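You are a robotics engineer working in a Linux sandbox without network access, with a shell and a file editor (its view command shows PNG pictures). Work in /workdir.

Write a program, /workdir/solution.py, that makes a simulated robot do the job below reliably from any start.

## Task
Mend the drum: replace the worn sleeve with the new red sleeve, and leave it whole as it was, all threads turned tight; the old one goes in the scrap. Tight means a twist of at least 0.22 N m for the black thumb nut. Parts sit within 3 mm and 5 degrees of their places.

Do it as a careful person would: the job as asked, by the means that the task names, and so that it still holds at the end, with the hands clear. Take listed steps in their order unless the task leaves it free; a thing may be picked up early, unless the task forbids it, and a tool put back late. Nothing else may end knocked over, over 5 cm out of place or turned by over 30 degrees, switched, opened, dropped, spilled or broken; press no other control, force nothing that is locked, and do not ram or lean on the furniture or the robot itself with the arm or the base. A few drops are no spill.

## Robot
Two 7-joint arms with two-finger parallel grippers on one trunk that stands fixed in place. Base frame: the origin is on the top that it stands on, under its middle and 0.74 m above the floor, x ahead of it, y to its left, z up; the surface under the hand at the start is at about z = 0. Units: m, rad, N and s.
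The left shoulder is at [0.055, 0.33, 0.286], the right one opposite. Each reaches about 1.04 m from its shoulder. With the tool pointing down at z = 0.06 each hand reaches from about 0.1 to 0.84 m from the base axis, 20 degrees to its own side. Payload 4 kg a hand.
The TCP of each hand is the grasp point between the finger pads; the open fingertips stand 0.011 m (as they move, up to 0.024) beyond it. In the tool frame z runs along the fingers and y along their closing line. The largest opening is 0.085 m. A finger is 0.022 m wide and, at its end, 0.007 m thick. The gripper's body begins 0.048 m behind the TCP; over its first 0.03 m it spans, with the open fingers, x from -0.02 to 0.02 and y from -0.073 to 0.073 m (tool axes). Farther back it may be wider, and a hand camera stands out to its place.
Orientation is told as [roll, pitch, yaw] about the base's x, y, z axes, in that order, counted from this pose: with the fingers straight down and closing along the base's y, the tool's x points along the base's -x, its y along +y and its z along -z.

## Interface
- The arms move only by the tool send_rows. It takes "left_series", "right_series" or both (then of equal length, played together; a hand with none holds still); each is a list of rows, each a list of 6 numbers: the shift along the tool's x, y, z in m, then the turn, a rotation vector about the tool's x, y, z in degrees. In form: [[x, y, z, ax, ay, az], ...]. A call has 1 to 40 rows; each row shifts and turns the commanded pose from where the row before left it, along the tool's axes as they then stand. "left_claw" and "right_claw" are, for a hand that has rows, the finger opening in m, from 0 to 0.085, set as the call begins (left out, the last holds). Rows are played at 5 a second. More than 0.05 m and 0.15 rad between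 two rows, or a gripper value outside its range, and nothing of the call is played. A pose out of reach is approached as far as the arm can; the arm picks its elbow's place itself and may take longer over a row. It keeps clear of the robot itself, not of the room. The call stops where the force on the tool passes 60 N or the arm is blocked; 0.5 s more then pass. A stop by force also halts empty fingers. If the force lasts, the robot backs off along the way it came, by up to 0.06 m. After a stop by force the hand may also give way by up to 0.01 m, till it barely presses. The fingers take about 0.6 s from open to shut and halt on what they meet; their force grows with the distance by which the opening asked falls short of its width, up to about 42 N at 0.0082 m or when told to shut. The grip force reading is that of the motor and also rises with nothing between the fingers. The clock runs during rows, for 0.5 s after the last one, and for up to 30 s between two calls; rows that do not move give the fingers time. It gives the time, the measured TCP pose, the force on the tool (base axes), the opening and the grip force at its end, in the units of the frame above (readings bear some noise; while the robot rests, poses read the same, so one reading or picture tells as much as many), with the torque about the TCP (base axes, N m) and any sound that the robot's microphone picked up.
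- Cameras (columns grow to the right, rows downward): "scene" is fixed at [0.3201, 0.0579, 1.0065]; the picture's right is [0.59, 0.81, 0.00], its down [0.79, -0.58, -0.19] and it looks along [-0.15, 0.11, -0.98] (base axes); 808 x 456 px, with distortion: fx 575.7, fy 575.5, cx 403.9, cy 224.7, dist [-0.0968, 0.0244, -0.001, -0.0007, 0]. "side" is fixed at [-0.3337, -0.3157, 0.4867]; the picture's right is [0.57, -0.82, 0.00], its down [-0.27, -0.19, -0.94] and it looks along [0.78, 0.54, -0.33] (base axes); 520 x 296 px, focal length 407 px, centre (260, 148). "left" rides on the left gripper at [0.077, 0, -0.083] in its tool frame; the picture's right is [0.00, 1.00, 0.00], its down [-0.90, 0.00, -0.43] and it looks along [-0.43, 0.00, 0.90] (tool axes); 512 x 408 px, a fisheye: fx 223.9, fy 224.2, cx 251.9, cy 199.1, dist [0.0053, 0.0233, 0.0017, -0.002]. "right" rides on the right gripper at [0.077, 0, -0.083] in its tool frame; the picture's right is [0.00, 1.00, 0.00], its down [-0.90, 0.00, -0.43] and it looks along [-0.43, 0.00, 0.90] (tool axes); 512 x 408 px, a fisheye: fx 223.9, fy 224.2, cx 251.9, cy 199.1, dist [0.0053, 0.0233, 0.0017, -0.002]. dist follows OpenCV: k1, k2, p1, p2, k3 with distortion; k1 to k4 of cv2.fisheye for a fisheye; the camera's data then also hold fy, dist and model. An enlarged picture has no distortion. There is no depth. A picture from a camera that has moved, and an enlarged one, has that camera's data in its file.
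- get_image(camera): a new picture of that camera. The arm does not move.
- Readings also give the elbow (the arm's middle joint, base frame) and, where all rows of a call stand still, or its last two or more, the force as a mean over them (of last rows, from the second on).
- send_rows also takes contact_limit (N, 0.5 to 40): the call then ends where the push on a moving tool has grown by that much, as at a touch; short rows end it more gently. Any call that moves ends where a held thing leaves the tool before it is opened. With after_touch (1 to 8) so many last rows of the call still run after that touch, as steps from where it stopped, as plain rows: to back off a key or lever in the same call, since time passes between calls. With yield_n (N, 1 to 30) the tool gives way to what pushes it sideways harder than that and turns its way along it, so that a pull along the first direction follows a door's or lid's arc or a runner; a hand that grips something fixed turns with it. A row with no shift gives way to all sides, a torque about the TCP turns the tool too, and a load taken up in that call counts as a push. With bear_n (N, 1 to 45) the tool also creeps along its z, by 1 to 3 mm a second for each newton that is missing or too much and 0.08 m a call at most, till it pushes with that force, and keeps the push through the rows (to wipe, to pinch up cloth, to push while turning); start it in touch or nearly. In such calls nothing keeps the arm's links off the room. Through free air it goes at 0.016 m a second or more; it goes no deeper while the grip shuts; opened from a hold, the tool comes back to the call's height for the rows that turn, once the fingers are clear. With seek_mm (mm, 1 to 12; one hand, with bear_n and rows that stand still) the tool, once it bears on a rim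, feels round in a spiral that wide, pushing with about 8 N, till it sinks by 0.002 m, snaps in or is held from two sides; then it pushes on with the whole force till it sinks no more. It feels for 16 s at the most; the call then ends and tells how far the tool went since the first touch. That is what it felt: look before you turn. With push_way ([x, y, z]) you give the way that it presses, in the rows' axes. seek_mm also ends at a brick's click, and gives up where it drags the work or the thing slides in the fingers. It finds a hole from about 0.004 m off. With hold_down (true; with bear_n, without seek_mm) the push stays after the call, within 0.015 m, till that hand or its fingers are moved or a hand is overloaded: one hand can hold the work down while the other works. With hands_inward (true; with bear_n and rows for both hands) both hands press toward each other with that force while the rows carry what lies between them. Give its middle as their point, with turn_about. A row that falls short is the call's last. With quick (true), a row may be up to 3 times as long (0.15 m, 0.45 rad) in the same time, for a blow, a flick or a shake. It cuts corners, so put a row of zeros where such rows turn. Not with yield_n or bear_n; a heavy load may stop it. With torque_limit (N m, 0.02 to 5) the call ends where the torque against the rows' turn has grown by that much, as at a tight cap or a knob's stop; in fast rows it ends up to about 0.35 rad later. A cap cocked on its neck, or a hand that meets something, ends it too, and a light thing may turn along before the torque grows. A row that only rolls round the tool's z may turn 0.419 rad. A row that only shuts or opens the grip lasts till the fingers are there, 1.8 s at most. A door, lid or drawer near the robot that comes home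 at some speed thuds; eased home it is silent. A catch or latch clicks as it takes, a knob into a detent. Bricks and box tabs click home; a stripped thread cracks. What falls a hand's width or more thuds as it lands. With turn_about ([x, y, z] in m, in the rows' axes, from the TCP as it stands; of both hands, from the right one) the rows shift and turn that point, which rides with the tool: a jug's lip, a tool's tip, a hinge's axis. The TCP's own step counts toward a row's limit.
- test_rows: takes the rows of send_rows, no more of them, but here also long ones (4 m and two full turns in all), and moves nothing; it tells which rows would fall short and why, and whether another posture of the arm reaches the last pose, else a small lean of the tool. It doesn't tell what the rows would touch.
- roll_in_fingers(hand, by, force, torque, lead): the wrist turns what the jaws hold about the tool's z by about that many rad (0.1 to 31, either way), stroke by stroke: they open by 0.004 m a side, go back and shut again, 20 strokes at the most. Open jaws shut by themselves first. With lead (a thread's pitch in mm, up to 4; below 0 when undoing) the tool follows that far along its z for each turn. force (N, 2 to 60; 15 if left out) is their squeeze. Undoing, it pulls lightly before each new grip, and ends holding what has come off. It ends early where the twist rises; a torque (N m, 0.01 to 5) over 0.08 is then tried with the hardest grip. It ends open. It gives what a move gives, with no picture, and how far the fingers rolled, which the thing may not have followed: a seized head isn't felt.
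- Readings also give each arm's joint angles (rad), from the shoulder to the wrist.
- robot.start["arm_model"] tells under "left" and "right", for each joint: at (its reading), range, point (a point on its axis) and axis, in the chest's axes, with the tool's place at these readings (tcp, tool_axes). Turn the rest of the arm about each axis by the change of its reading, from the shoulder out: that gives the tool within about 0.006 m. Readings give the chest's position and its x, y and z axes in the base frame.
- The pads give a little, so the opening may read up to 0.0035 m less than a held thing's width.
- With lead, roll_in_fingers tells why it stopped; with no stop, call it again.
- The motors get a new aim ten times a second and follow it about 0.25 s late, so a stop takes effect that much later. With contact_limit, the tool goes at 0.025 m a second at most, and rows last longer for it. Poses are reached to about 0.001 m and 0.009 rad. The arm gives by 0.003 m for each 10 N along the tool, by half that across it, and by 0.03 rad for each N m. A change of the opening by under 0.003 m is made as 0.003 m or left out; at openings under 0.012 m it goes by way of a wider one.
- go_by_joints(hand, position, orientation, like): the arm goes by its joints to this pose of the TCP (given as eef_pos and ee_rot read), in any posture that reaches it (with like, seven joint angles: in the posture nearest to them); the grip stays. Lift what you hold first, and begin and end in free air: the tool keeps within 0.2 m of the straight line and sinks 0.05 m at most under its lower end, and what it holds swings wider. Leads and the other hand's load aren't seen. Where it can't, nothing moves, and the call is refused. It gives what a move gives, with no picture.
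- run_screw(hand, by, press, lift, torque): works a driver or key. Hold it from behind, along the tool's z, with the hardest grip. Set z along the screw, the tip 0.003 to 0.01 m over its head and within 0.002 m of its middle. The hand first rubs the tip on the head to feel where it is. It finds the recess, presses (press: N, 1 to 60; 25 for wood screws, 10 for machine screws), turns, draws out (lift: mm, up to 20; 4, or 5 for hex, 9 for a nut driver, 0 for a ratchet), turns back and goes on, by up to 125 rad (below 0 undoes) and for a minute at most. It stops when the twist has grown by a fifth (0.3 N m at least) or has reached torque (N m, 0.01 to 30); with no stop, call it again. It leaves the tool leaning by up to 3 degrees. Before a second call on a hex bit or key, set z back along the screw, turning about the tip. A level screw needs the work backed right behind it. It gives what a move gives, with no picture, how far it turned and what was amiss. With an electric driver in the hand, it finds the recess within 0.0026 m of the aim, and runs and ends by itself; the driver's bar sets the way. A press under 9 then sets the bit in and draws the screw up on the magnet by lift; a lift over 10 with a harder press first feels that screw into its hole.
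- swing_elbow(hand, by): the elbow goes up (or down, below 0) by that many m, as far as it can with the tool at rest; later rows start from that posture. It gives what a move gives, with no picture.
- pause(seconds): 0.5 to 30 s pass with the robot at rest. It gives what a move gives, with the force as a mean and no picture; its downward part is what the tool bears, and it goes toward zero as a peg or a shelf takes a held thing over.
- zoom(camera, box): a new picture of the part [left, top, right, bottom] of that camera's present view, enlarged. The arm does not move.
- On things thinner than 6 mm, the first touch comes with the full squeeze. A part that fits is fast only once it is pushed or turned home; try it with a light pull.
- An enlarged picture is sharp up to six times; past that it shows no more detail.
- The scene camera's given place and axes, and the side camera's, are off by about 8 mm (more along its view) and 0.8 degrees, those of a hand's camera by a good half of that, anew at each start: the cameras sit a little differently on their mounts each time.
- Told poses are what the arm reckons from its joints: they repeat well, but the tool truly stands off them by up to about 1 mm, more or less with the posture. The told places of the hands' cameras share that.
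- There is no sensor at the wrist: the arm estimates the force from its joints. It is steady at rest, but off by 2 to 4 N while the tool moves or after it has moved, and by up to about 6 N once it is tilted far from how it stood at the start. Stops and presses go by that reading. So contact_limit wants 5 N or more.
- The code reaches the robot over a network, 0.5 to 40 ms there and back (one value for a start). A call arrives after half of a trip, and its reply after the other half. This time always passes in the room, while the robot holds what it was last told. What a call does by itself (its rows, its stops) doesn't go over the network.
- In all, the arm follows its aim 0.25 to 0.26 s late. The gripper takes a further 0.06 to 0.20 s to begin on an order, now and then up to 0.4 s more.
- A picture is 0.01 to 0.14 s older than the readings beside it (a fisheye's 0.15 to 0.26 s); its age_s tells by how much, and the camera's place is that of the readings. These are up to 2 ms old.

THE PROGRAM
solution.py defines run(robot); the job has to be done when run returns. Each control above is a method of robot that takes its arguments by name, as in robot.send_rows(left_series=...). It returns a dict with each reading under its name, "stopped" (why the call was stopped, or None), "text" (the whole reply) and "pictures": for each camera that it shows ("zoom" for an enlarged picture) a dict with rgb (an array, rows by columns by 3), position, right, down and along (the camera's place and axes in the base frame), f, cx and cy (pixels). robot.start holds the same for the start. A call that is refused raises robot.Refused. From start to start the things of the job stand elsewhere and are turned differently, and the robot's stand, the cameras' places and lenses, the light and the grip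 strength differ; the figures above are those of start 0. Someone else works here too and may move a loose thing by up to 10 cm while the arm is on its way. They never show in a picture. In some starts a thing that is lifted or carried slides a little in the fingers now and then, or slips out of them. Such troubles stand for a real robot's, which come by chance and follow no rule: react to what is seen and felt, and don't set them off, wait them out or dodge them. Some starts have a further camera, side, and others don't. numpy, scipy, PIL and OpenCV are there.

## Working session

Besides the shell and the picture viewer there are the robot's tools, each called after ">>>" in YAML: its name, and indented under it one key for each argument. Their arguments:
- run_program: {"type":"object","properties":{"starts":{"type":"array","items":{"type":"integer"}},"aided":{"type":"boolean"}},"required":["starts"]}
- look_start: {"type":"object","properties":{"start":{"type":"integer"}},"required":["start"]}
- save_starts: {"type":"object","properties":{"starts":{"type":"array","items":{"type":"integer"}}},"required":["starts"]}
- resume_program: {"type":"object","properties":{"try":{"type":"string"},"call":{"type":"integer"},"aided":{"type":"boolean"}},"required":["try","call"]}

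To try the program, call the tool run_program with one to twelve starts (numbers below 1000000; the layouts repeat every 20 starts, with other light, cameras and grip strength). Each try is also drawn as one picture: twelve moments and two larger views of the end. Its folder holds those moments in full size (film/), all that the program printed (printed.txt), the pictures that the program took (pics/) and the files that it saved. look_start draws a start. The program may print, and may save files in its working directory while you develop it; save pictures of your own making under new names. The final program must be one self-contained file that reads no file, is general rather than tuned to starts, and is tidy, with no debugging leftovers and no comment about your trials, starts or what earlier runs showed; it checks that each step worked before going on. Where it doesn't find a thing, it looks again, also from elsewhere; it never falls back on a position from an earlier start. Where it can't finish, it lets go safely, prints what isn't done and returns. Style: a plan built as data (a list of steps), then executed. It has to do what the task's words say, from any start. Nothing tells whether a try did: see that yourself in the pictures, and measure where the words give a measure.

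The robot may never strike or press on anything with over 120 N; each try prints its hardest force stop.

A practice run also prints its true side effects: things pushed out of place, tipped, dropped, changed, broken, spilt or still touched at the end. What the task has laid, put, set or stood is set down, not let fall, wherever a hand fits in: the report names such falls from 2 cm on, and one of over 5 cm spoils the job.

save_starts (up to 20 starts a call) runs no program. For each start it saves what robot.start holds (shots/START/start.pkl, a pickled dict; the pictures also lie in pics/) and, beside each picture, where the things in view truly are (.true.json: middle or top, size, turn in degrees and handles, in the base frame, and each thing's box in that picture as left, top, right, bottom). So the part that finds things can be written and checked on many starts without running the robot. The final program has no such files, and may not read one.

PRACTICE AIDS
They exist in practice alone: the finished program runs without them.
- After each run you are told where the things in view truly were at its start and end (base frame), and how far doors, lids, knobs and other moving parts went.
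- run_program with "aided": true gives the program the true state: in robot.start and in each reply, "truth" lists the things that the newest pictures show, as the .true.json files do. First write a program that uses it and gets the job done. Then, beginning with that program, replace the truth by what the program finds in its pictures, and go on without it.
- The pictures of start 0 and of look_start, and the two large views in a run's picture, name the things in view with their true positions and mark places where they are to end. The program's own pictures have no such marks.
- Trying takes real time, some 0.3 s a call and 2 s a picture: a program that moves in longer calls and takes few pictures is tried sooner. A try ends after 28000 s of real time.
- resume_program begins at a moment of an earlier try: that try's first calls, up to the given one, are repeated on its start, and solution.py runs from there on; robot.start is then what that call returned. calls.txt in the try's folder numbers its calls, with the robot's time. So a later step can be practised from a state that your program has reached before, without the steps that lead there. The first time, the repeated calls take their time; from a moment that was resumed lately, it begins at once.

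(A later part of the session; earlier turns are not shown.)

```bash
cd /workdir && ls && wc -l src/*.py && cat mk.sh && cat src/10_head.py src/20_shapes.py src/30_view.py
```

```text
dev
mk.sh
pics
runs
shots
solution.py
src
start0
   68 src/10_head.py
  123 src/20_shapes.py
  107 src/30_view.py
  121 src/40_fit.py
  163 src/50_bench.py
  164 src/60_hand.py
  113 src/70_grips.py
  636 src/80_job.py
   43 src/90_plan.py
 1538 total
#!/bin/bash
cd /workdir; cat src/*.py "$@" > solution.py; python -c "import ast;ast.parse(open('solution.py').read())"; wc -l solution.py
"""Change the sleeve of a sanding drum with the right arm and its hand camera."""
from contextlib import suppress
from dataclasses import dataclass, field
from itertools import product

import cv2
import numpy as np
from scipy import ndimage, optimize
from scipy.spatial.transform import Rotation

MM = 0.001
X, Y, Z = np.eye(3)
TOOL_DOWN = np.diag([-1.0, 1.0, -1.0])


class Trouble(Exception):
    """A step did not work out; it may be tried again."""


class Slipped(Trouble):
    """The held part has left the fingers."""


class Missing(Trouble):
    """A search has found nothing."""

    def __init__(self, thing):
        super().__init__(f"{thing} is not to be seen")


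def unit(v):
    return v / np.linalg.norm(v)


def turn(vector):
    return Rotation.from_rotvec(vector).as_matrix()


def angle_between(a, b):
    return float(np.arctan2(np.linalg.norm(np.cross(a, b)), a @ b))


def swing(a, b):
    """The shortest rotation vector that takes direction a to direction b."""
    normal = np.cross(a, b)
    return normal / (np.linalg.norm(normal) + 1e-12) * angle_between(a, b)


def at_height(point, z):
    return np.array([point[0], point[1], z])


def flat_distance(a, b):
    return float(np.hypot(a[0] - b[0], a[1] - b[1]))


def heading(angle):
    return np.array([np.cos(angle), np.sin(angle), 0.0])


def offsets(*spans):
    """All sums of steps along the given (direction, reach, step) spans."""
    result = np.zeros((1, 3))
    for direction, reach, step in spans:
        count = int(round(reach / step))
        line = np.outer(np.arange(-count, count + 1) * step, direction)
        result = (result[:, None] + line).reshape(-1, 3)
    return result


# ---------------------------------------------------------------- the parts

@dataclass(frozen=True)
class Pose:
    """Where a round part is: its middle, and the way from its foot to its top."""
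    middle: np.ndarray
    axis: np.ndarray

    @property
    def tilt(self):
        return angle_between(self.axis, Z)


class Shape:
    """A round part, as a stack of tubes (bore radius, radius, foot, top; in mm)."""

    def __init__(self, tubes, rims):
        self.length = max(tube[3] for tube in tubes) * MM
        self.radius = max(tube[1] for tube in tubes) * MM
        self.reach = np.hypot(self.radius, self.length / 2)
        self.tubes = np.array(tubes) * MM - [0, 0, self.length / 2, self.length / 2]
        self.rims = [(r * MM, z * MM - self.length / 2, weight) for r, z, weight in rims]

    def standing(self, place, foot=0.0):
        return Pose(at_height(place, foot + self.length / 2), Z)

    def foot(self, pose):
        """The height of the part's lowest point."""
        return pose.middle[2] - self.depth(pose.axis)

    def depth(self, axis):
        """How far the part reaches below its middle."""
        side = np.sqrt(max(0.0, 1 - axis[2] ** 2))
        return max(r * side - z * axis[2] for _, r, *ends in self.tubes for z in ends)

    def skin(self, pose, margin=0.0):
        """Points all over the cylinder that holds the part."""
        frame = turn(swing(Z, pose.axis))
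        return np.array([(self.radius + margin) * heading(angle) + z * (self.length / 2 + margin) * Z
                         for angle in np.arange(16) * np.pi / 8
                         for z in (-1, -0.5, 0, 0.5, 1)]) @ frame.T + pose.middle

    def outline(self, pose, eye, spacing):
        """Points, tangents and weights of the edges that can be seen from eye."""
        u = unit(np.cross(pose.axis, eye - pose.middle) + 1e-9 * X)
        frame = np.array([u, np.cross(pose.axis, u), pose.axis])
        eye = frame @ (eye - pose.middle)
        pieces = []
        for r, z, weight in self.rims:
            count = max(12, int(2 * np.pi * r / spacing))
            a = np.linspace(0, 2 * np.pi, count, endpoint=False)
            pieces.append(np.c_[r * np.cos(a), r * np.sin(a), 0 * a + z,
                                -np.sin(a), np.cos(a), 0 * a, 0 * a + weight * 2 * np.pi * r / count])
        for _, r, foot, top in self.tubes:
            if abs(eye[1]) > 1.05 * r and top - foot > 4 * MM:
                count = max(3, int((top - foot) / spacing))
                z = foot + (np.arange(count) + 0.5) * (top - foot) / count
                y = r * r / eye[1]
                for x in np.sqrt(r * r - y * y) * np.array([-1, 1]):
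                    pieces.append(np.c_[np.tile([x, y], (count, 1)), z,
                                        np.tile([0, 0, 1, (top - foot) / count], (count, 1))])
        edges = np.vstack(pieces)
        edges = edges[~self.hides(edges[:, :3], eye)]
        return edges[:, :3] @ frame + pose.middle, edges[:, 3:6] @ frame, edges[:, 6]

    def hides(self, points, eye, skin=0.3 * MM):
        """Which points (in the part's own axes) the part itself hides from eye."""
        ray = eye - points
        ray[np.abs(ray[:, 2]) < 1e-9, 2] = 1e-9
        nearest = -np.sum(points[:, :2] * ray[:, :2], 1) / (np.sum(ray[:, :2] ** 2, 1) + 1e-12)
        hidden = np.zeros(len(points), bool)
        for bore, r, foot, top in self.tubes:
            ends = (np.array([[foot + 0.1 * skin], [top - 0.1 * skin]]) - points[:, 2]) / ray[:, 2]
            enter, leave = np.clip(np.sort(ends, 0), 0, 1)
            radii = [np.linalg.norm(points[:, :2] + t[:, None] * ray[:, :2], axis=1)
                     for t in (enter, leave, np.clip(nearest, enter, leave))]
            hidden |= (leave > enter) & (radii[2] < r - skin) & (np.maximum(*radii[:2]) > bore + skin)
        return hidden


NUT = Shape([(4.25, 10, 0, 9), (4.25, 16.8, 9, 23)],
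            [(4.25, 23, 4), (16.65, 23, 1), (16.6, 9, 1), (10, 0, 1), (4.25, 0, 3)])
WASHER = Shape([(6.7, 21.45, 0, 11.3), (6.7, 18.5, 11.3, 14)],
               [(6.7, 14, 2), (18.5, 14, 1), (21.45, 11.3, 1), (21.4, 0, 1), (6.7, 0, 1)])
SLEEVE = Shape([(19.3, 21.45, 0, 75)],
               [(19.3, 75, 1.5), (21.45, 75, 1), (19.3, 0, 1.5), (21.3, 0, 1)])
DRUM = Shape([(0, 21.4, 0, 114), (0, 10, 114, 123), (0, 16.8, 123, 137)],
             [(21.4, 24, 1), (21.4, 100, 1), (21.4, 113, 1), (16.6, 123, 1), (16.6, 137, 2), (4, 137, 2)])

PLATE_TOP, PLATE_REACH = 12 * MM, 75 * MM
SLEEVE_SEAT, WASHER_SEAT, NUT_SEAT = 24 * MM, 100 * MM, 114 * MM
THREAD_START, STUD_TOP, THREAD_PITCH = 121.5 * MM, 130 * MM, 1.25 * MM


@dataclass(eq=False)
class Part:
    """A part of the drum; its pose is None while its whereabouts are unknown."""
    name: str
    shape: Shape
    seat: float       # the height at which its foot comes to rest when it is slid on
    entry: float      # the height from which down it fits closely
    bite: float       # from its middle along its axis to where the pads take it
    squeeze: float    # by how much less than its width the fingers are told to open to hold it
    pose: Pose = None
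    endwise: bool = False                            # whether it is taken by its ends instead of its sides
    misses: list = field(default_factory=list)       # where it was thought to be but was not
    bad_grips: list = field(default_factory=list)    # the grips that have failed since it was last held

    @property
    def width(self):
        return self.shape.length if self.endwise else 2 * self.shape.radius

    @property
    def opening(self):
        """The opening of the fingers for passing over it."""
        return min(self.width + 0.015, 0.085)

    @property
    def claw(self):
        """The opening asked for to hold it."""
        return max(self.width - self.squeeze, 0.0)


# ---------------------------------------------------------------- pictures

def fingertip(opening):
    """How far the fingertips stand beyond the TCP at this opening."""
    return float(np.interp(opening, [0, 0.02, 0.035, 0.045, 0.06, 0.075, 0.085],
                           [0.024, 0.024, 0.0232, 0.0222, 0.0195, 0.015, 0.011]))


def gripper_blocks(opening):
    """Corners of the convex pieces of the gripper, in tool axes."""
    half, tip = opening / 2, fingertip(opening)
    blocks = [[(0.022, y, z) for y in (-0.04, 0.04) for z in (-0.047, -0.075)] + [(0.04, 0, -0.09)]]
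    for side in (-1, 1):
        pad = [(0.0115, half + y, z) for y in (-0.0003, 0.009) for z in (tip + 0.001, tip - 0.039)]
        link = [(0.02, half + 0.009, tip - 0.04), (0.02, half + 0.03, tip - 0.036), (0.02, 0.009, -0.058),
                (0.02, 0.07, -0.07), (0.009, half + 0.012, tip - 0.005)]
        blocks += [[(x, side * y, z) for x, y, z in block] for block in (pad, link)]
    return [np.array(block + [(-x, y, z) for x, y, z in block]) for block in blocks]


class Camera:
    """The geometry of a picture; mount is the camera's error of place and turn."""

    def __init__(self, data, mount):
        self.data = data
        self.remount(mount)

    def remount(self, mount):
        told = np.array([self.data[key] for key in ("right", "down", "along")], float).T
        self.axes = told @ turn(mount[3:])
        self.eye = self.data["position"] + told @ mount[:3]

    def project(self, points):
        local = (points - self.eye) @ self.axes
        if self.data.get("model") == "fisheye":
            r = np.hypot(local[..., 0], local[..., 1]) + 1e-12
            theta = np.arctan2(r, local[..., 2])
            scale = theta * np.polyval([*self.data["dist"][3::-1], 1], theta ** 2) / r
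        else:
            scale = 1 / np.maximum(local[..., 2], 1e-3)
        focus = [self.data["f"], self.data.get("fy", self.data["f"])]
        return local[..., :2] * scale[..., None] * focus + [self.data["cx"], self.data["cy"]]

    def pixels_per_metre(self, point):
        step = unit(np.cross(point - self.eye, self.axes[:, 1])) * MM
        return float(np.linalg.norm(self.project(point + step) - self.project(point)) / MM)


def sample(image, pixels):
    """Values of an image at any array of pixel places; zero outside it."""
    flat = pixels.reshape(-1, 2).astype(np.float32) - 0.5
    padded = np.pad(flat, ((0, 256 - len(flat) % 256), (0, 0))).reshape(-1, 256, 2)
    values = cv2.remap(image, padded, None, cv2.INTER_LINEAR)
    return values.reshape((-1,) + image.shape[2:])[:len(flat)].reshape(pixels.shape[:-1] + image.shape[2:])


class View(Camera):
    """A picture of the hand camera, with the gripper masked out."""

    def __init__(self, picture, mount, tcp, tool, opening):
        super().__init__(picture, mount)
        self.tcp, self.tool = tcp, tool
        self.light = np.log(np.asarray(picture["rgb"], np.float32) + 10)
        self.tensors = {}
        free = np.zeros(self.light.shape[:2], np.uint8)
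        free[2:-2, 2:-2] = 1
        if picture.get("model") == "fisheye":
            rows, columns = np.indices(free.shape)
            free[np.hypot(columns - picture["cx"], rows - picture["cy"]) > 1.1 * picture["f"]] = 0
        self.free = free.astype(np.float32)
        for block in gripper_blocks(opening):
            self.cover(block @ tool.T + tcp)

    def cover(self, points):
        """Mask out the convex body with these corners."""
        corners = np.clip(self.project(points), -20000, 20000)
        cv2.fillConvexPoly(self.free, cv2.convexHull(np.round(corners).astype(np.int32)), 0)

    def sees(self, points):
        return sample(self.free, self.project(points)) > 0.99

    def colours(self, points):
        return sample(self.light, self.project(points))

    def edge(self, pixels, normals, blur):
        """How well the picture's edges at these pixels agree with the normals."""
        blur = round(1.4 ** round(np.log(max(blur, 0.7)) / np.log(1.4)), 2)
        if blur not in self.tensors:
            smooth = cv2.GaussianBlur(self.light, (0, 0), blur)
            gain = np.hypot(blur, 1.0) / 8
            gx, gy = cv2.Sobel(smooth, -1, 1, 0) * gain, cv2.Sobel(smooth, -1, 0, 1) * gain
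            self.tensors[blur] = np.dstack([(gx * gx).mean(2), (gx * gy).mean(2), (gy * gy).mean(2)]) \
                * self.free[..., None]
        xx, xy, yy = np.moveaxis(sample(self.tensors[blur], pixels), -1, 0)
        nx, ny = normals[..., 0], normals[..., 1]
        across = np.maximum(xx * nx * nx + 2 * xy * nx * ny + yy * ny * ny, 0)
        return np.maximum(np.sqrt(across) - 0.8 * np.sqrt(np.maximum(xx + yy - across, 0)), 0)

    def outline(self, shape, pose, spacing):
        """The part's edges in this picture: points, normals in the picture, weights."""
        points, tangents, weights = shape.outline(pose, self.eye, spacing)
        along = self.project(points + 1e-4 * tangents) - self.project(points)
        length = np.linalg.norm(along, axis=1) + 1e-9
        weights = weights * np.minimum(1, length / 1e-4 / self.pixels_per_metre(pose.middle))
        return points, np.c_[-along[:, 1], along[:, 0]] / length[:, None], weights
```

```bash
cd /workdir && cat src/40_fit.py src/50_bench.py
```

```text
# ---------------------------------------------------------------- fitting parts to pictures

FAINT_EDGE = 0.025


@dataclass
class Fit:
    pose: Pose
    quality: float
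    evidence: float


def slack(shift, tilt, axes=np.eye(3)):
    """The stiffness that holds a fit near its guess: leeway in m and in rad, along the given axes."""
    stiffness = np.zeros((6, 6))
    stiffness[:3, :3] = axes @ np.diag(1 / np.square(shift)) @ axes.T
    stiffness[3:, 3:] = axes @ np.diag(1 / np.square(tilt)) @ axes.T
    return stiffness


RESTING = slack([0.02, 0.02, 0.0003], [0.003, 0.003, 0.3])
LOOSE = slack([0.02, 0.02, 0.005], [0.2, 0.2, 0.3])


def rate(shape, views, pose):
    """The share of the part's outline that the pictures show, and how much outline that is."""
    found = total = 0.0
    for view in views:
        points, normals, weights = view.outline(shape, pose, 1.5 * MM)
        weights = weights * view.sees(points)
        scale = view.pixels_per_metre(pose.middle)
        steps = np.linspace(-1, 1, 3)[:, None, None] * max(0.5, 0.25 * MM * scale)
        strength = view.edge(view.project(points) + steps * normals, normals, 0.2 * MM * scale).max(0)
        found += weights @ (strength / (strength + FAINT_EDGE))
        total += weights.sum()
    return Fit(pose, found / (total + 1e-9), (found - 0.25 * total) / len(views))


def align(shape, views, guess, stiffness, reach=2.5 * MM):
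    """Pull the part's outline onto the nearest edges of the pictures."""
    pose, moved = guess, np.zeros(6)
    for window in np.r_[np.geomspace(reach, 0.7 * MM, 6), [0.6 * MM] * 3]:
        rows, gaps, trust = [], [], []
        for view in views:
            points, normals, weights = view.outline(shape, pose, 1.0 * MM)
            scale, pixels = view.pixels_per_metre(pose.middle), view.project(points)
            steps = np.linspace(-1, 1, 25) * max(window * scale, 1.5)
            strength = view.edge(pixels + steps[:, None, None] * normals, normals, 0.2 * window * scale)
            peaks = (strength[1:-1] >= strength[:-2]) & (strength[1:-1] > strength[2:])
            merit = peaks * (strength / (strength + 2 * FAINT_EDGE))[1:-1]
            best = np.argmax(merit * np.exp(-(steps[1:-1, None] / steps[-1]) ** 2), 0)
            index = np.arange(len(points))
            before, peak, after = (strength[best + k, index] for k in range(3))
            between = np.clip(0.5 * (after - before) / (2 * peak - before - after + 1e-9), -0.5, 0.5)
            gaps.append((steps[best + 1] + between * (steps[1] - steps[0])) / scale)
            slope = np.stack([np.sum((view.project(points + 1e-4 * d) - pixels) * normals, 1)
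                              for d in (X, Y, Z)], 1) / (1e-4 * scale)
            rows.append(np.c_[slope, np.cross(points - pose.middle, slope)])
            trust.append(weights * merit[best, index] * view.sees(points) / (10 * MM) / (0.15 * MM) ** 2)
        rows, gaps, trust = np.vstack(rows), np.concatenate(gaps), np.concatenate(trust)
        step = np.zeros(6)
        for _ in range(4):
            weights = trust / (1 + ((gaps - rows @ step) / (0.5 * window)) ** 2)
            step = np.linalg.solve((rows.T * weights) @ rows + stiffness,
                                   rows.T @ (weights * gaps) - stiffness @ moved)
        moved += step
        pose = Pose(pose.middle + step[:3], turn(step[3:]) @ pose.axis)
    return rate(shape, views, pose)


def sweep(shape, views, guess, shifts, grain):
    """How well the outline matches at each of many shifts of the guess."""
    scores = np.zeros(len(shifts))
    for view in views:
        points, normals, weights = view.outline(shape, guess, 3.5 * MM)
        pixels = view.project(points + shifts[:, None])
        strength = view.edge(pixels, normals, 0.45 * grain * view.pixels_per_metre(guess.middle))
        scores += (strength / (strength + 2 * FAINT_EDGE) - 0.25 * sample(view.free, pixels)) @ weights
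    return scores


def search(shape, views, guesses, shifts, grain, stiffness, keep=5):
    """The fits that grow from the most promising shifts of the guesses, the best first."""
    seeds = []
    for guess in guesses:
        scores = sweep(shape, views, guess, shifts, grain)
        for _ in range(3):
            best = int(np.argmax(scores))
            seeds.append((scores[best], Pose(guess.middle + shifts[best], guess.axis)))
            scores[np.linalg.norm(shifts - shifts[best], axis=1) < 2.5 * grain] = -np.inf
    seeds.sort(key=lambda seed: -seed[0])
    fits = [align(shape, views, pose, stiffness, 1.2 * grain) for _, pose in seeds[:keep]]
    return sorted(fits, key=lambda fit: -fit.evidence)


def polish(shape, views, fit):
    """The best of a fit and of its neighbours, among them those that have the part upside down."""
    frame = turn(swing(Z, fit.pose.axis))
    axes = [way * frame @ unit(Z + lean) for way in (1, -1) for lean in offsets((X, 0.2, 0.2), (Y, 0.2, 0.2))]
    shifts = offsets(*((direction, 4 * MM, 2 * MM) for direction in (X, Y, Z)))
    rivals = search(shape, views, [Pose(fit.pose.middle, axis) for axis in axes], shifts, 2 * MM, LOOSE)
    return max(fit, rivals[0], key=lambda fit: fit.evidence)


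def calibrate(views, tops, mount):
    """The camera's mount error and the nut's top, from where each picture showed that top."""
    pixels = [view.project(top) for view, top in zip(views, tops)]
    cameras = [Camera(view.data, mount) for view in views]
    start = np.mean(tops, 0)

    def errors(state):
        parts = [state[:3] / (6 * MM), state[3:6] / 0.01, [(state[8] - NUT_SEAT - NUT.length) / (1 * MM)]]
        for camera, pixel in zip(cameras, pixels):
            camera.remount(state[:6])
            parts.append((camera.project(state[6:]) - pixel) / camera.pixels_per_metre(start) / (0.15 * MM))
        return np.concatenate(parts)

    result = optimize.least_squares(errors, np.r_[mount, start], x_scale=MM, loss="soft_l1", f_scale=2)
    return result.x[:6], result.x[6:], float(np.abs(result.fun[7:]).max() * 0.15 * MM)


# ---------------------------------------------------------------- the bench as a whole

CELL = 5 * MM
GRID = np.stack(np.meshgrid(np.arange(-0.15, 0.65, CELL), np.arange(-0.45, 0.55, CELL), 0.0,
                            indexing="ij"), -1)[:, :, 0]
LEVELS = np.arange(0, 0.32, 2 * CELL)
MAST = (GRID[..., 0] < 0.065) & (np.abs(GRID[..., 1]) < 0.04)
TRAY_SIZE, TRAY_RIM, TRAY_FLOOR = np.array([0.13, 0.11]), 30 * MM, 4 * MM


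def around(place):
    """The distance of every cell from a place."""
    return np.hypot(GRID[..., 0] - place[0], GRID[..., 1] - place[1])


def cell_of(points):
    index = np.round((np.asarray(points)[..., :2] - GRID[0, 0, :2]) / CELL).astype(int)
    return tuple(np.moveaxis(np.clip(index, 0, np.array(GRID.shape[:2]) - 1), -1, 0))


def vote(views, masks, height):
    """For each cell, how many pictures show their mask at that height, and how many show the place."""
    ayes = voters = 0.0
    for view, mask in zip(views, masks):
        pixels = view.project(GRID + height * Z)
        ayes = ayes + sample(mask * view.free, pixels)
        voters = voters + sample(view.free, pixels)
    return ayes, voters


def peaks(score, floor, count, apart=0.03):
    """The places of the highest separate peaks of a map."""
    score, places = score.copy(), []
    while len(places) < count and score.max() > floor:
        places.append(GRID[np.unravel_index(np.argmax(score), score.shape)])
        score[around(places[-1]) < apart] = -np.inf
    return places


def tints(colours):
    """How far red exceeds green, and green exceeds blue."""
    return colours[..., 0] - colours[..., 1], colours[..., 1] - colours[..., 2]


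def is_red(colours):
    warm, sallow = tints(colours)
    return (warm > 0.4) & (sallow < 0.6 * warm)


def is_yellow(colours):
    warm, sallow = tints(colours)
    return (sallow > 0.55) & (sallow > warm) & (warm > 0.1)


def plain_patches(view):
    """A numbering of the picture's patches that have no edges in them."""
    smooth = cv2.GaussianBlur(view.light, (0, 0), 1.2)
    slope = np.sqrt((cv2.Sobel(smooth, -1, 1, 0) ** 2 + cv2.Sobel(smooth, -1, 0, 1) ** 2).mean(2)) / 8
    plain = ndimage.binary_opening((slope < 0.025) & (view.free > 0), iterations=2)
    return ndimage.label(plain)[0]


class Survey:
    """What wide pictures from several places tell of the bench."""

    def __init__(self, views):
        self.views = views
        patches = [plain_patches(view) for view in views]
        ayes, voters = vote(views, [patch > 0 for patch in patches], 0.0)
        regions = ndimage.label((ayes > voters - 0.5) & (voters > 1.5))[0]
        near = (regions > 0) & (around([0.15, 0.05]) < 0.25)
        if not near.any():
            raise Trouble("the bench top is not to be seen")
        cells = GRID[regions == np.bincount(regions[near]).argmax()]
        self.tops = []
        for view, patch in zip(views, patches):
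            hits = sample(patch.astype(np.float32), view.project(cells[view.sees(cells)]))
            hits = np.bincount(hits[hits == np.round(hits)].astype(int), minlength=1)
            self.tops.append(np.isin(patch, 1 + np.flatnonzero(hits[1:] > 20)))
        ayes, voters = vote(views, self.tops, 0.0)
        self.bare = (ayes > 0.7 * voters) & (voters > 1.5)
        self.walls = (regions > 0) & (np.bincount(regions.ravel())[regions] * CELL ** 2 > 0.02) & ~self.bare
        self.neutral = np.median(np.vstack([view.light[top] for view, top in zip(views, self.tops)]), 0)

    def heights(self):
        """An upper bound on how high things stand on each cell."""
        tops = [ndimage.binary_dilation(top, iterations=2) for top in self.tops]
        heights, solid = np.zeros(GRID.shape[:2]), np.ones(GRID.shape[:2], bool)
        for level in LEVELS:
            solid &= vote(self.views, tops, level)[0] < 0.5
            heights[solid] = level + 2 * CELL
        heights[self.walls] = LEVELS[-1]
        return np.maximum(ndimage.grey_opening(heights, size=2), 0.1 * MAST)

    def red_places(self):
        reds = [is_red(view.light - self.neutral) for view in self.views]
        shares = [ayes / (voters + 0.5) for ayes, voters in (vote(self.views, reds, z) for z in (0.02, 0.04, 0.06))]
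        return peaks(ndimage.gaussian_filter(shares[0] + 0.5 * sum(shares[1:]), 2), 0.5, 4)

    def changed_places(self, earlier):
        """Where something low has turned up since an earlier survey."""
        things = [~top for top in self.tops]
        ayes, voters = vote(self.views, things, 0.012)
        score = 0.6 * earlier.bare * (ayes / (voters + 0.5)) ** 2
        if all(np.allclose(new.eye, old.eye, atol=4 * MM) for new, old in zip(self.views, earlier.views)):
            changes = []
            for new, old, thing in zip(self.views, earlier.views, things):
                change = cv2.GaussianBlur(new.light - old.light, (0, 0), 1.5)
                change = np.linalg.norm(change - cv2.GaussianBlur(change, (0, 0), 25), axis=2)
                changes.append(thing * np.minimum(change / 0.2, 1))
            ayes, voters = vote(self.views, changes, 0.012)
            score += ayes / (voters + 0.5)
        return peaks(ndimage.gaussian_filter(score, 2), 0.15, 7, 0.04)

    def drum_places(self):
        cells = GRID[(around([0.25, 0.05]) < 0.3)]
        score = np.zeros(GRID.shape[:2])
        score[cell_of(cells)] = sweep(DRUM, self.views, DRUM.standing(0 * Z), cells, CELL)
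        darks = [(view.light - self.neutral).mean(2) < -0.15 for view in self.views]
        ayes, voters = vote(self.views, darks, NUT_SEAT + 0.015)
        return peaks(score * ndimage.uniform_filter(ayes / (voters + 0.5), 3), 0, 4)


@dataclass
class Tray:
    middle: np.ndarray
    yaw: float

    def beyond(self, points):
        """How far points lie outside the tray's walls; below zero inside them."""
        local = np.abs((points - self.middle) @ turn(self.yaw * Z))
        return np.max(local[..., :2] - TRAY_SIZE / 2, -1)

    def agrees(self, view, neutral):
        """Whether a picture, as far as it shows the place, shows the tray where it is thought to be."""
        points = GRID[self.beyond(GRID) < 0.03] + 0.8 * TRAY_RIM * Z
        points = points[view.sees(points)]
        yellow, beyond = is_yellow(view.colours(points) - neutral), self.beyond(points)
        inside, outside = yellow[beyond < -0.012], yellow[beyond > 0.012]
        return len(inside) > 40 and inside.mean() > 0.9 and outside.sum() < 0.05 * len(outside)


def yellow_patches(view, neutral):
    """The yellow patches of a picture, with whatever stands in them filled in."""
    yellow = ndimage.binary_opening(is_yellow(view.light - neutral)).astype(np.uint8)
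    for contour in cv2.findContours(yellow, cv2.RETR_EXTERNAL, cv2.CHAIN_APPROX_SIMPLE)[0]:
        cv2.fillConvexPoly(yellow, cv2.convexHull(contour), 1)
    return yellow


def find_tray(views, neutral):
    """The yellow tray, or None where the pictures show too little of it."""
    ayes, voters = vote(views, [yellow_patches(view, neutral) for view in views], 0.8 * TRAY_RIM)
    evidence = ((2 * ayes - voters) / np.maximum(voters, 1)).astype(np.float32)
    best, tray = 0.45, None
    for yaw in np.arange(0, np.pi, 0.1):
        inside = np.clip(0.5 - Tray(GRID[18, 18], yaw).beyond(GRID[:37, :37]) / CELL, 0, 1)
        score = cv2.filter2D(evidence, -1, inside / inside.sum(), borderType=cv2.BORDER_CONSTANT)
        if score.max() > best:
            best, tray = score.max(), Tray(peaks(score, 0, 1)[0], yaw)
    return tray
```

```bash
cd /workdir && cat src/60_hand.py src/70_grips.py
```

```text
# ---------------------------------------------------------------- the arms

SHOULDER = np.array([0.055, -0.33, 0.286])
HOME = np.array([0.25, -0.02, 0.34])
WRIST_LENGTH = 0.31
STILL = [[0.0] * 6]


def stance(yaw, lean=0.0):
    """The tool's axes, leaned about its closing line and turned about the vertical."""
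    return turn(yaw * Z) @ turn(lean * Y) @ TOOL_DOWN


def wrapped(angle):
    return (angle + np.pi) % (2 * np.pi) - np.pi


def wrist_of(tcp, tool):
    return tcp - WRIST_LENGTH * tool[:, 2] - SHOULDER


def easy_yaw(tcp, tool):
    """The yaw at which the last joint stands in the middle of its range."""
    wrist = wrist_of(tcp, tool)
    return np.arctan2(wrist[1], wrist[0]) - np.pi


def tilt_and_yaw(tool, near):
    tilt = swing(-Z, tool[:, 2])
    level = turn(-tilt) @ tool
    return tilt, near + wrapped(np.arctan2(-level[0, 1], level[1, 1]) - near)


def strain(tcp, tool):
    """How near a pose comes to the limits of the right arm; 1 is about at a limit."""
    reach, easy = np.linalg.norm(wrist_of(tcp, tool)), easy_yaw(tcp, tool)
    roll = abs(tilt_and_yaw(tool, easy)[1] - easy)
    return (max(0.0, reach - 0.67, 0.31 - reach) / 0.04) ** 4 + (roll / 2.55) ** 20


def arm_pose(model, joints, chest):
    """The TCP and the tool's axes at the given joint angles."""
    axes, shift = np.eye(3), np.zeros(3)
    for rest, angle, point, axis in zip(model["at"], joints, model["point"], model["axis"]):
        step = turn(unit(np.array(axis)) * (angle - rest))
        shift = shift + axes @ (point - step @ point)
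        axes = axes @ step
    return chest + shift + axes @ model["tcp"], axes @ np.array(model["tool_axes"]).T


class Hand:
    """The right hand and its camera."""

    def __init__(self, robot):
        self.robot, self.mount, self.stuck = robot, np.zeros(6), False
        self.read(robot.start)
        self.aim = self.tool
        picture = robot.start["pictures"]["right"]
        self.lens = dict(picture, position=self.tool.T @ (picture["position"] - self.tcp),
                         **{key: self.tool.T @ picture[key] for key in ("right", "down", "along")})

    def read(self, reply):
        self.tcp = np.array(reply["right_eef_pos"])
        self.tool = Rotation.from_euler("xyz", reply["right_ee_rot"]).as_matrix() @ TOOL_DOWN
        self.opening, self.squeeze = reply["right_grip_width"], reply["right_grasp_force"]
        self.bend, self.roll = reply["right_joint angles"][5:]
        self.twist, self.elbow = reply["right_ft_torque"][2], np.array(reply["right_elbow"])

    def spin(self, angle, advance=0.0):
        """Turn about the tool's axis while moving along it; the torque about the vertical that is felt then."""
        count = int(abs(angle) / 0.13) + 2
        self.aim = self.aim @ turn(angle * Z)
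        self.send(count * [[0, 0, advance / count, 0, 0, np.degrees(angle) / count]] + STILL)
        return self.twist

    def rows(self, poses, step, twist):
        """The rows that lead through the poses, turning the way round that the wrist allows."""
        tcp, frame, rows = self.tcp, self.aim, []
        tilt, yaw = tilt_and_yaw(frame, easy_yaw(tcp, frame) + self.roll)
        for goal, tool in poses:
            new_tilt, new_yaw = tilt_and_yaw(tool, yaw if np.allclose(tool, frame, atol=0.15)
                                             else easy_yaw(goal, tool))
            turned = np.linalg.norm(new_tilt - tilt) + abs(new_yaw - yaw)
            count = int(max(np.linalg.norm(goal - tcp) / step, turned / twist)) + 1
            for share in np.arange(1, count + 1) / count:
                after = turn(tilt + share * (new_tilt - tilt)) @ stance(yaw + share * (new_yaw - yaw))
                rotation = Rotation.from_matrix(frame.T @ after).as_rotvec(degrees=True)
                rows.append(np.r_[frame.T @ (goal - tcp) / count, rotation].tolist())
                frame = after
            tcp, tilt, yaw = goal, new_tilt, new_yaw
        return rows

    def reaches(self, poses):
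        rows = self.rows(poses, 0.12, 0.6)
        return "every row is in reach" in self.robot.test_rows(right_series=rows[:40])["text"]

    def send(self, rows, **options):
        """Play rows; True if a touch that was asked for has ended them."""
        for first in range(0, len(rows), 40):
            reply = self.robot.send_rows(right_series=rows[first:first + 40], **options)
            self.read(reply)
            self.stuck = "out of reach" in reply["text"]
            stop = reply["stopped"] or ("out of reach" if self.stuck else "")
            if stop:
                touched = "as much as was asked" in stop
                if not touched or angle_between(self.aim[:, 0], self.tool[:, 0]) > 0.02:
                    self.aim = self.tool
                if touched:
                    return True
                raise (Slipped if "left the tool" in stop else Trouble)(stop)
        return False

    def go(self, tcp, tool=None, step=0.03, **options):
        tool = self.aim if tool is None else tool
        rows = self.rows([(tcp, tool)], step, 0.13) + 2 * STILL
        self.aim = tool
        return self.send(rows, **options)

    def raise_elbow(self):
        """Swing the elbow back up if it has strayed to a side, where walls may be."""
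        sideways = unit(np.cross(wrist_of(self.tcp, self.tool), Z))
        for _ in range(2):
            if abs(sideways @ (self.elbow - SHOULDER)) > 0.08:
                self.read(self.robot.swing_elbow(hand="right", by=0.1))

    def untangle(self):
        """Go by the joints to a posture like the first one if a move has stuck or the wrist has flipped over."""
        if self.stuck or (self.bend < 0 and self.tool[2, 2] < -0.85):
            with suppress(Trouble):
                self.go(at_height(self.tcp, HOME[2]), step=0.015)
            with suppress(self.robot.Refused):
                self.read(self.robot.go_by_joints(hand="right", position=HOME.tolist(), orientation=[0, 0, 0],
                                                  like=list(self.robot.start["right_joint angles"])))
            self.aim, self.stuck = self.tool, False

    def glide(self, tcp, tool, step):
        """Go through free air, and keep the elbow up on the way."""
        rows = self.rows([(tcp, tool)], step, 0.13) + 2 * STILL
        self.aim = tool
        for piece in np.array_split(rows, len(rows) // 16 + 1):
            self.send(piece.tolist())
            self.raise_elbow()

    def feel(self, tcp, tool=None, step=0.005, force=7.0, **options):
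        """Go slowly and stop at a touch; True if there was one."""
        return self.go(tcp, tool, step, contact_limit=force, **options)

    def grip(self, opening):
        self.send(5 * STILL, right_claw=float(opening))

    def look(self):
        picture = self.robot.get_image(camera="right")["pictures"]["right"]
        return View(picture, self.mount, self.tcp, self.tool, self.opening)

    def look_at(self, point, radius):
        """An enlarged picture of a ball of this radius round the point."""
        camera, local = Camera(self.lens, self.mount), self.tool.T @ (point - self.tcp)
        half = min(200, max(20, radius * camera.pixels_per_metre(local)))
        middle = np.clip(camera.project(local), half, np.array(self.lens["rgb"].shape[1::-1]) - half)
        box = [int(edge) for edge in np.r_[middle - half, middle + half]]
        picture = self.robot.zoom(camera="right", box=box)["pictures"]["zoom"]
        return View(picture, self.mount, self.tcp, self.tool, self.opening)


# ---------------------------------------------------------------- choosing how to hold and set down

YAWS = np.arange(24) * np.pi / 12
LEANS = np.radians([0, 12, -12, 25, -25, 38, -38, 52])
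CARRY_HEIGHT = STUD_TOP + 35 * MM


@dataclass
class Option:
    """A pose of the hand, and how unwelcome it is."""
    cost: float
    tcp: np.ndarray
    tool: np.ndarray
    pose: Pose          # the part's pose that goes with it
    clear: float        # the height of the TCP at which part and fingers pass over the drum


def hand_points(opening):
    """Points all over the hand, in tool axes; they lie closest where the fingertips sweep."""
    half, tip = opening / 2, fingertip(opening)
    boxes = [((-0.04, -0.04, -0.22), (0.04, 0.04, -0.07)), ((-0.045, -0.045, -0.36), (0.045, 0.045, -0.25)),
             ((-0.02, -0.073, -0.078), (0.02, 0.073, -0.048)),
             ((0.055, -0.02, -0.2), (0.095, 0.02, -0.065)), ((-0.062, -0.02, -0.11), (-0.04, 0.02, -0.07))]
    for side in (-1, 1):
        boxes += [((-0.011, side * half, tip - 0.03), (0.011, side * (half + 0.009), tip)),
                  ((-0.02, side * half, -0.045), (0.02, side * (half + 0.03), tip - 0.036))]
    grids = [np.meshgrid(*(np.linspace(a, b, 2 + int(abs(b - a) / 0.035)) for a, b in zip(*box))) for box in boxes]
    grids.append(np.meshgrid([-0.011, 0, 0.011], np.outer([-1, 1], half + np.array([-0.004, 0.004])), tip))
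    return np.vstack([np.stack(grid, -1).reshape(-1, 3) for grid in grids])


def finger_depth(tool, opening):
    """How far the fingers reach below the TCP."""
    return fingertip(opening) * abs(tool[2, 2]) + 0.011 * abs(tool[2, 0])


class Room:
    """The space that is left between the things on the bench."""

    def __init__(self, heights, opening, bad_grips):
        solid = ndimage.maximum_filter(heights, 2)[::2, ::2, None] > LEVELS + CELL
        self.gaps = 2 * CELL * (ndimage.distance_transform_edt(~solid) - ndimage.distance_transform_edt(solid)
                                + solid - 0.5)
        self.points, self.bad_grips = hand_points(opening), bad_grips

    def crowding(self, tcp, tool):
        points = self.points @ tool.T + tcp
        gaps = ndimage.map_coordinates(self.gaps, (points - GRID[0, 0] - CELL * Z).T / (2 * CELL),
                                       order=1, mode="nearest") + np.maximum(points[:, 2] - LEVELS[-1], 0)
        gaps = np.where(self.points[:, 2] < -0.04, np.minimum(gaps, 1.5 * points[:, 2]), gaps)
        return float(np.sum(np.clip(1 - gaps / 0.025, 0, 1.8) ** 3)) / 4

    def option(self, shape, pose, tcp, tool):
        clear = CARRY_HEIGHT + max(tcp[2] - shape.foot(pose), 0.025)
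        cost = self.crowding(tcp, tool) + strain(tcp, tool) + strain(at_height(tcp, clear), tool)
        cost += sum(20 * (tool[:, 1] @ bad.tool[:, 1]) ** 12 + 10 * (tool[:, 2] @ bad.tool[:, 2]) ** 20
                    for bad in self.bad_grips if flat_distance(bad.tcp, tcp) < 0.025)
        return Option(cost + 2 * angle_between(tool[:, 2], -Z) ** 2, tcp, tool, pose, clear)


def grip_place(part, pose, tool):
    """Where the TCP goes to take the part, with the fingertips no lower than its foot."""
    tcp = pose.middle + (0 if part.endwise else part.bite) * pose.axis - 0.011 * tool[:, 2]
    lowest = part.shape.foot(pose) + 1.5 * MM + finger_depth(tool, part.width)
    return at_height(tcp, max(tcp[2], lowest))


def hold_of(pose, tcp, tool):
    """A part's pose in the axes of the tool."""
    return Pose(tool.T @ (pose.middle - tcp), tool.T @ pose.axis)


def grips(part, pose, room, lean):
    """The ways to take the part at this lean, as lists of yaws that hold it alike."""
    if np.sin(pose.tilt) < 0.15:
        families = [YAWS]
    else:
        yaw = np.arctan2(pose.axis[1], pose.axis[0]) + part.endwise * np.pi / 2
        families = [[yaw], [yaw + np.pi]]
    for yaws in families:
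        tools = [stance(yaw, lean) for yaw in yaws]
        options = [room.option(part.shape, pose, grip_place(part, pose, tool), tool) for tool in tools]
        yield sorted(options, key=lambda option: option.cost)


def landings(part, hold, room, places, tilts):
    """The ways to set a held part down on one of the places, at one of the tilts, each with its own cost."""
    options = []
    for tilt, penalty in tilts.items():
        axis = turn(tilt * Y) @ Z
        level = turn(swing(TOOL_DOWN @ hold.axis, axis)) @ TOOL_DOWN
        if abs(level[2, 1]) > 0.5 or not -0.75 < np.arctan2(-level[0, 2], -level[2, 2]) < 1.0:
            continue
        for (rank, place), yaw in product(enumerate(places), YAWS):
            pose = Pose(place + part.shape.depth(axis) * Z, turn(yaw * Z) @ axis)
            tool = turn(yaw * Z) @ level
            options.append(room.option(part.shape, pose, pose.middle - tool @ hold.middle, tool))
            options[-1].cost += penalty + 0.3 * rank
    return sorted(options, key=lambda option: option.cost)


def righting_cost(part, pose, room):
    """The cost of the best grip from which a part that lies on its side can be stood up."""
    yaw = np.arctan2(pose.axis[1], pose.axis[0])
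    return min(room.option(part.shape, pose, grip_place(part, pose, tool), tool).cost
               for tool in (stance(yaw, LEANS.max()), stance(yaw + np.pi, LEANS.min())))


def thinned(ranking):
    """The first entries of a ranking, and a thin selection of the rest."""
    return ranking[:12] + ranking[12::len(ranking) // 20 + 1]
```

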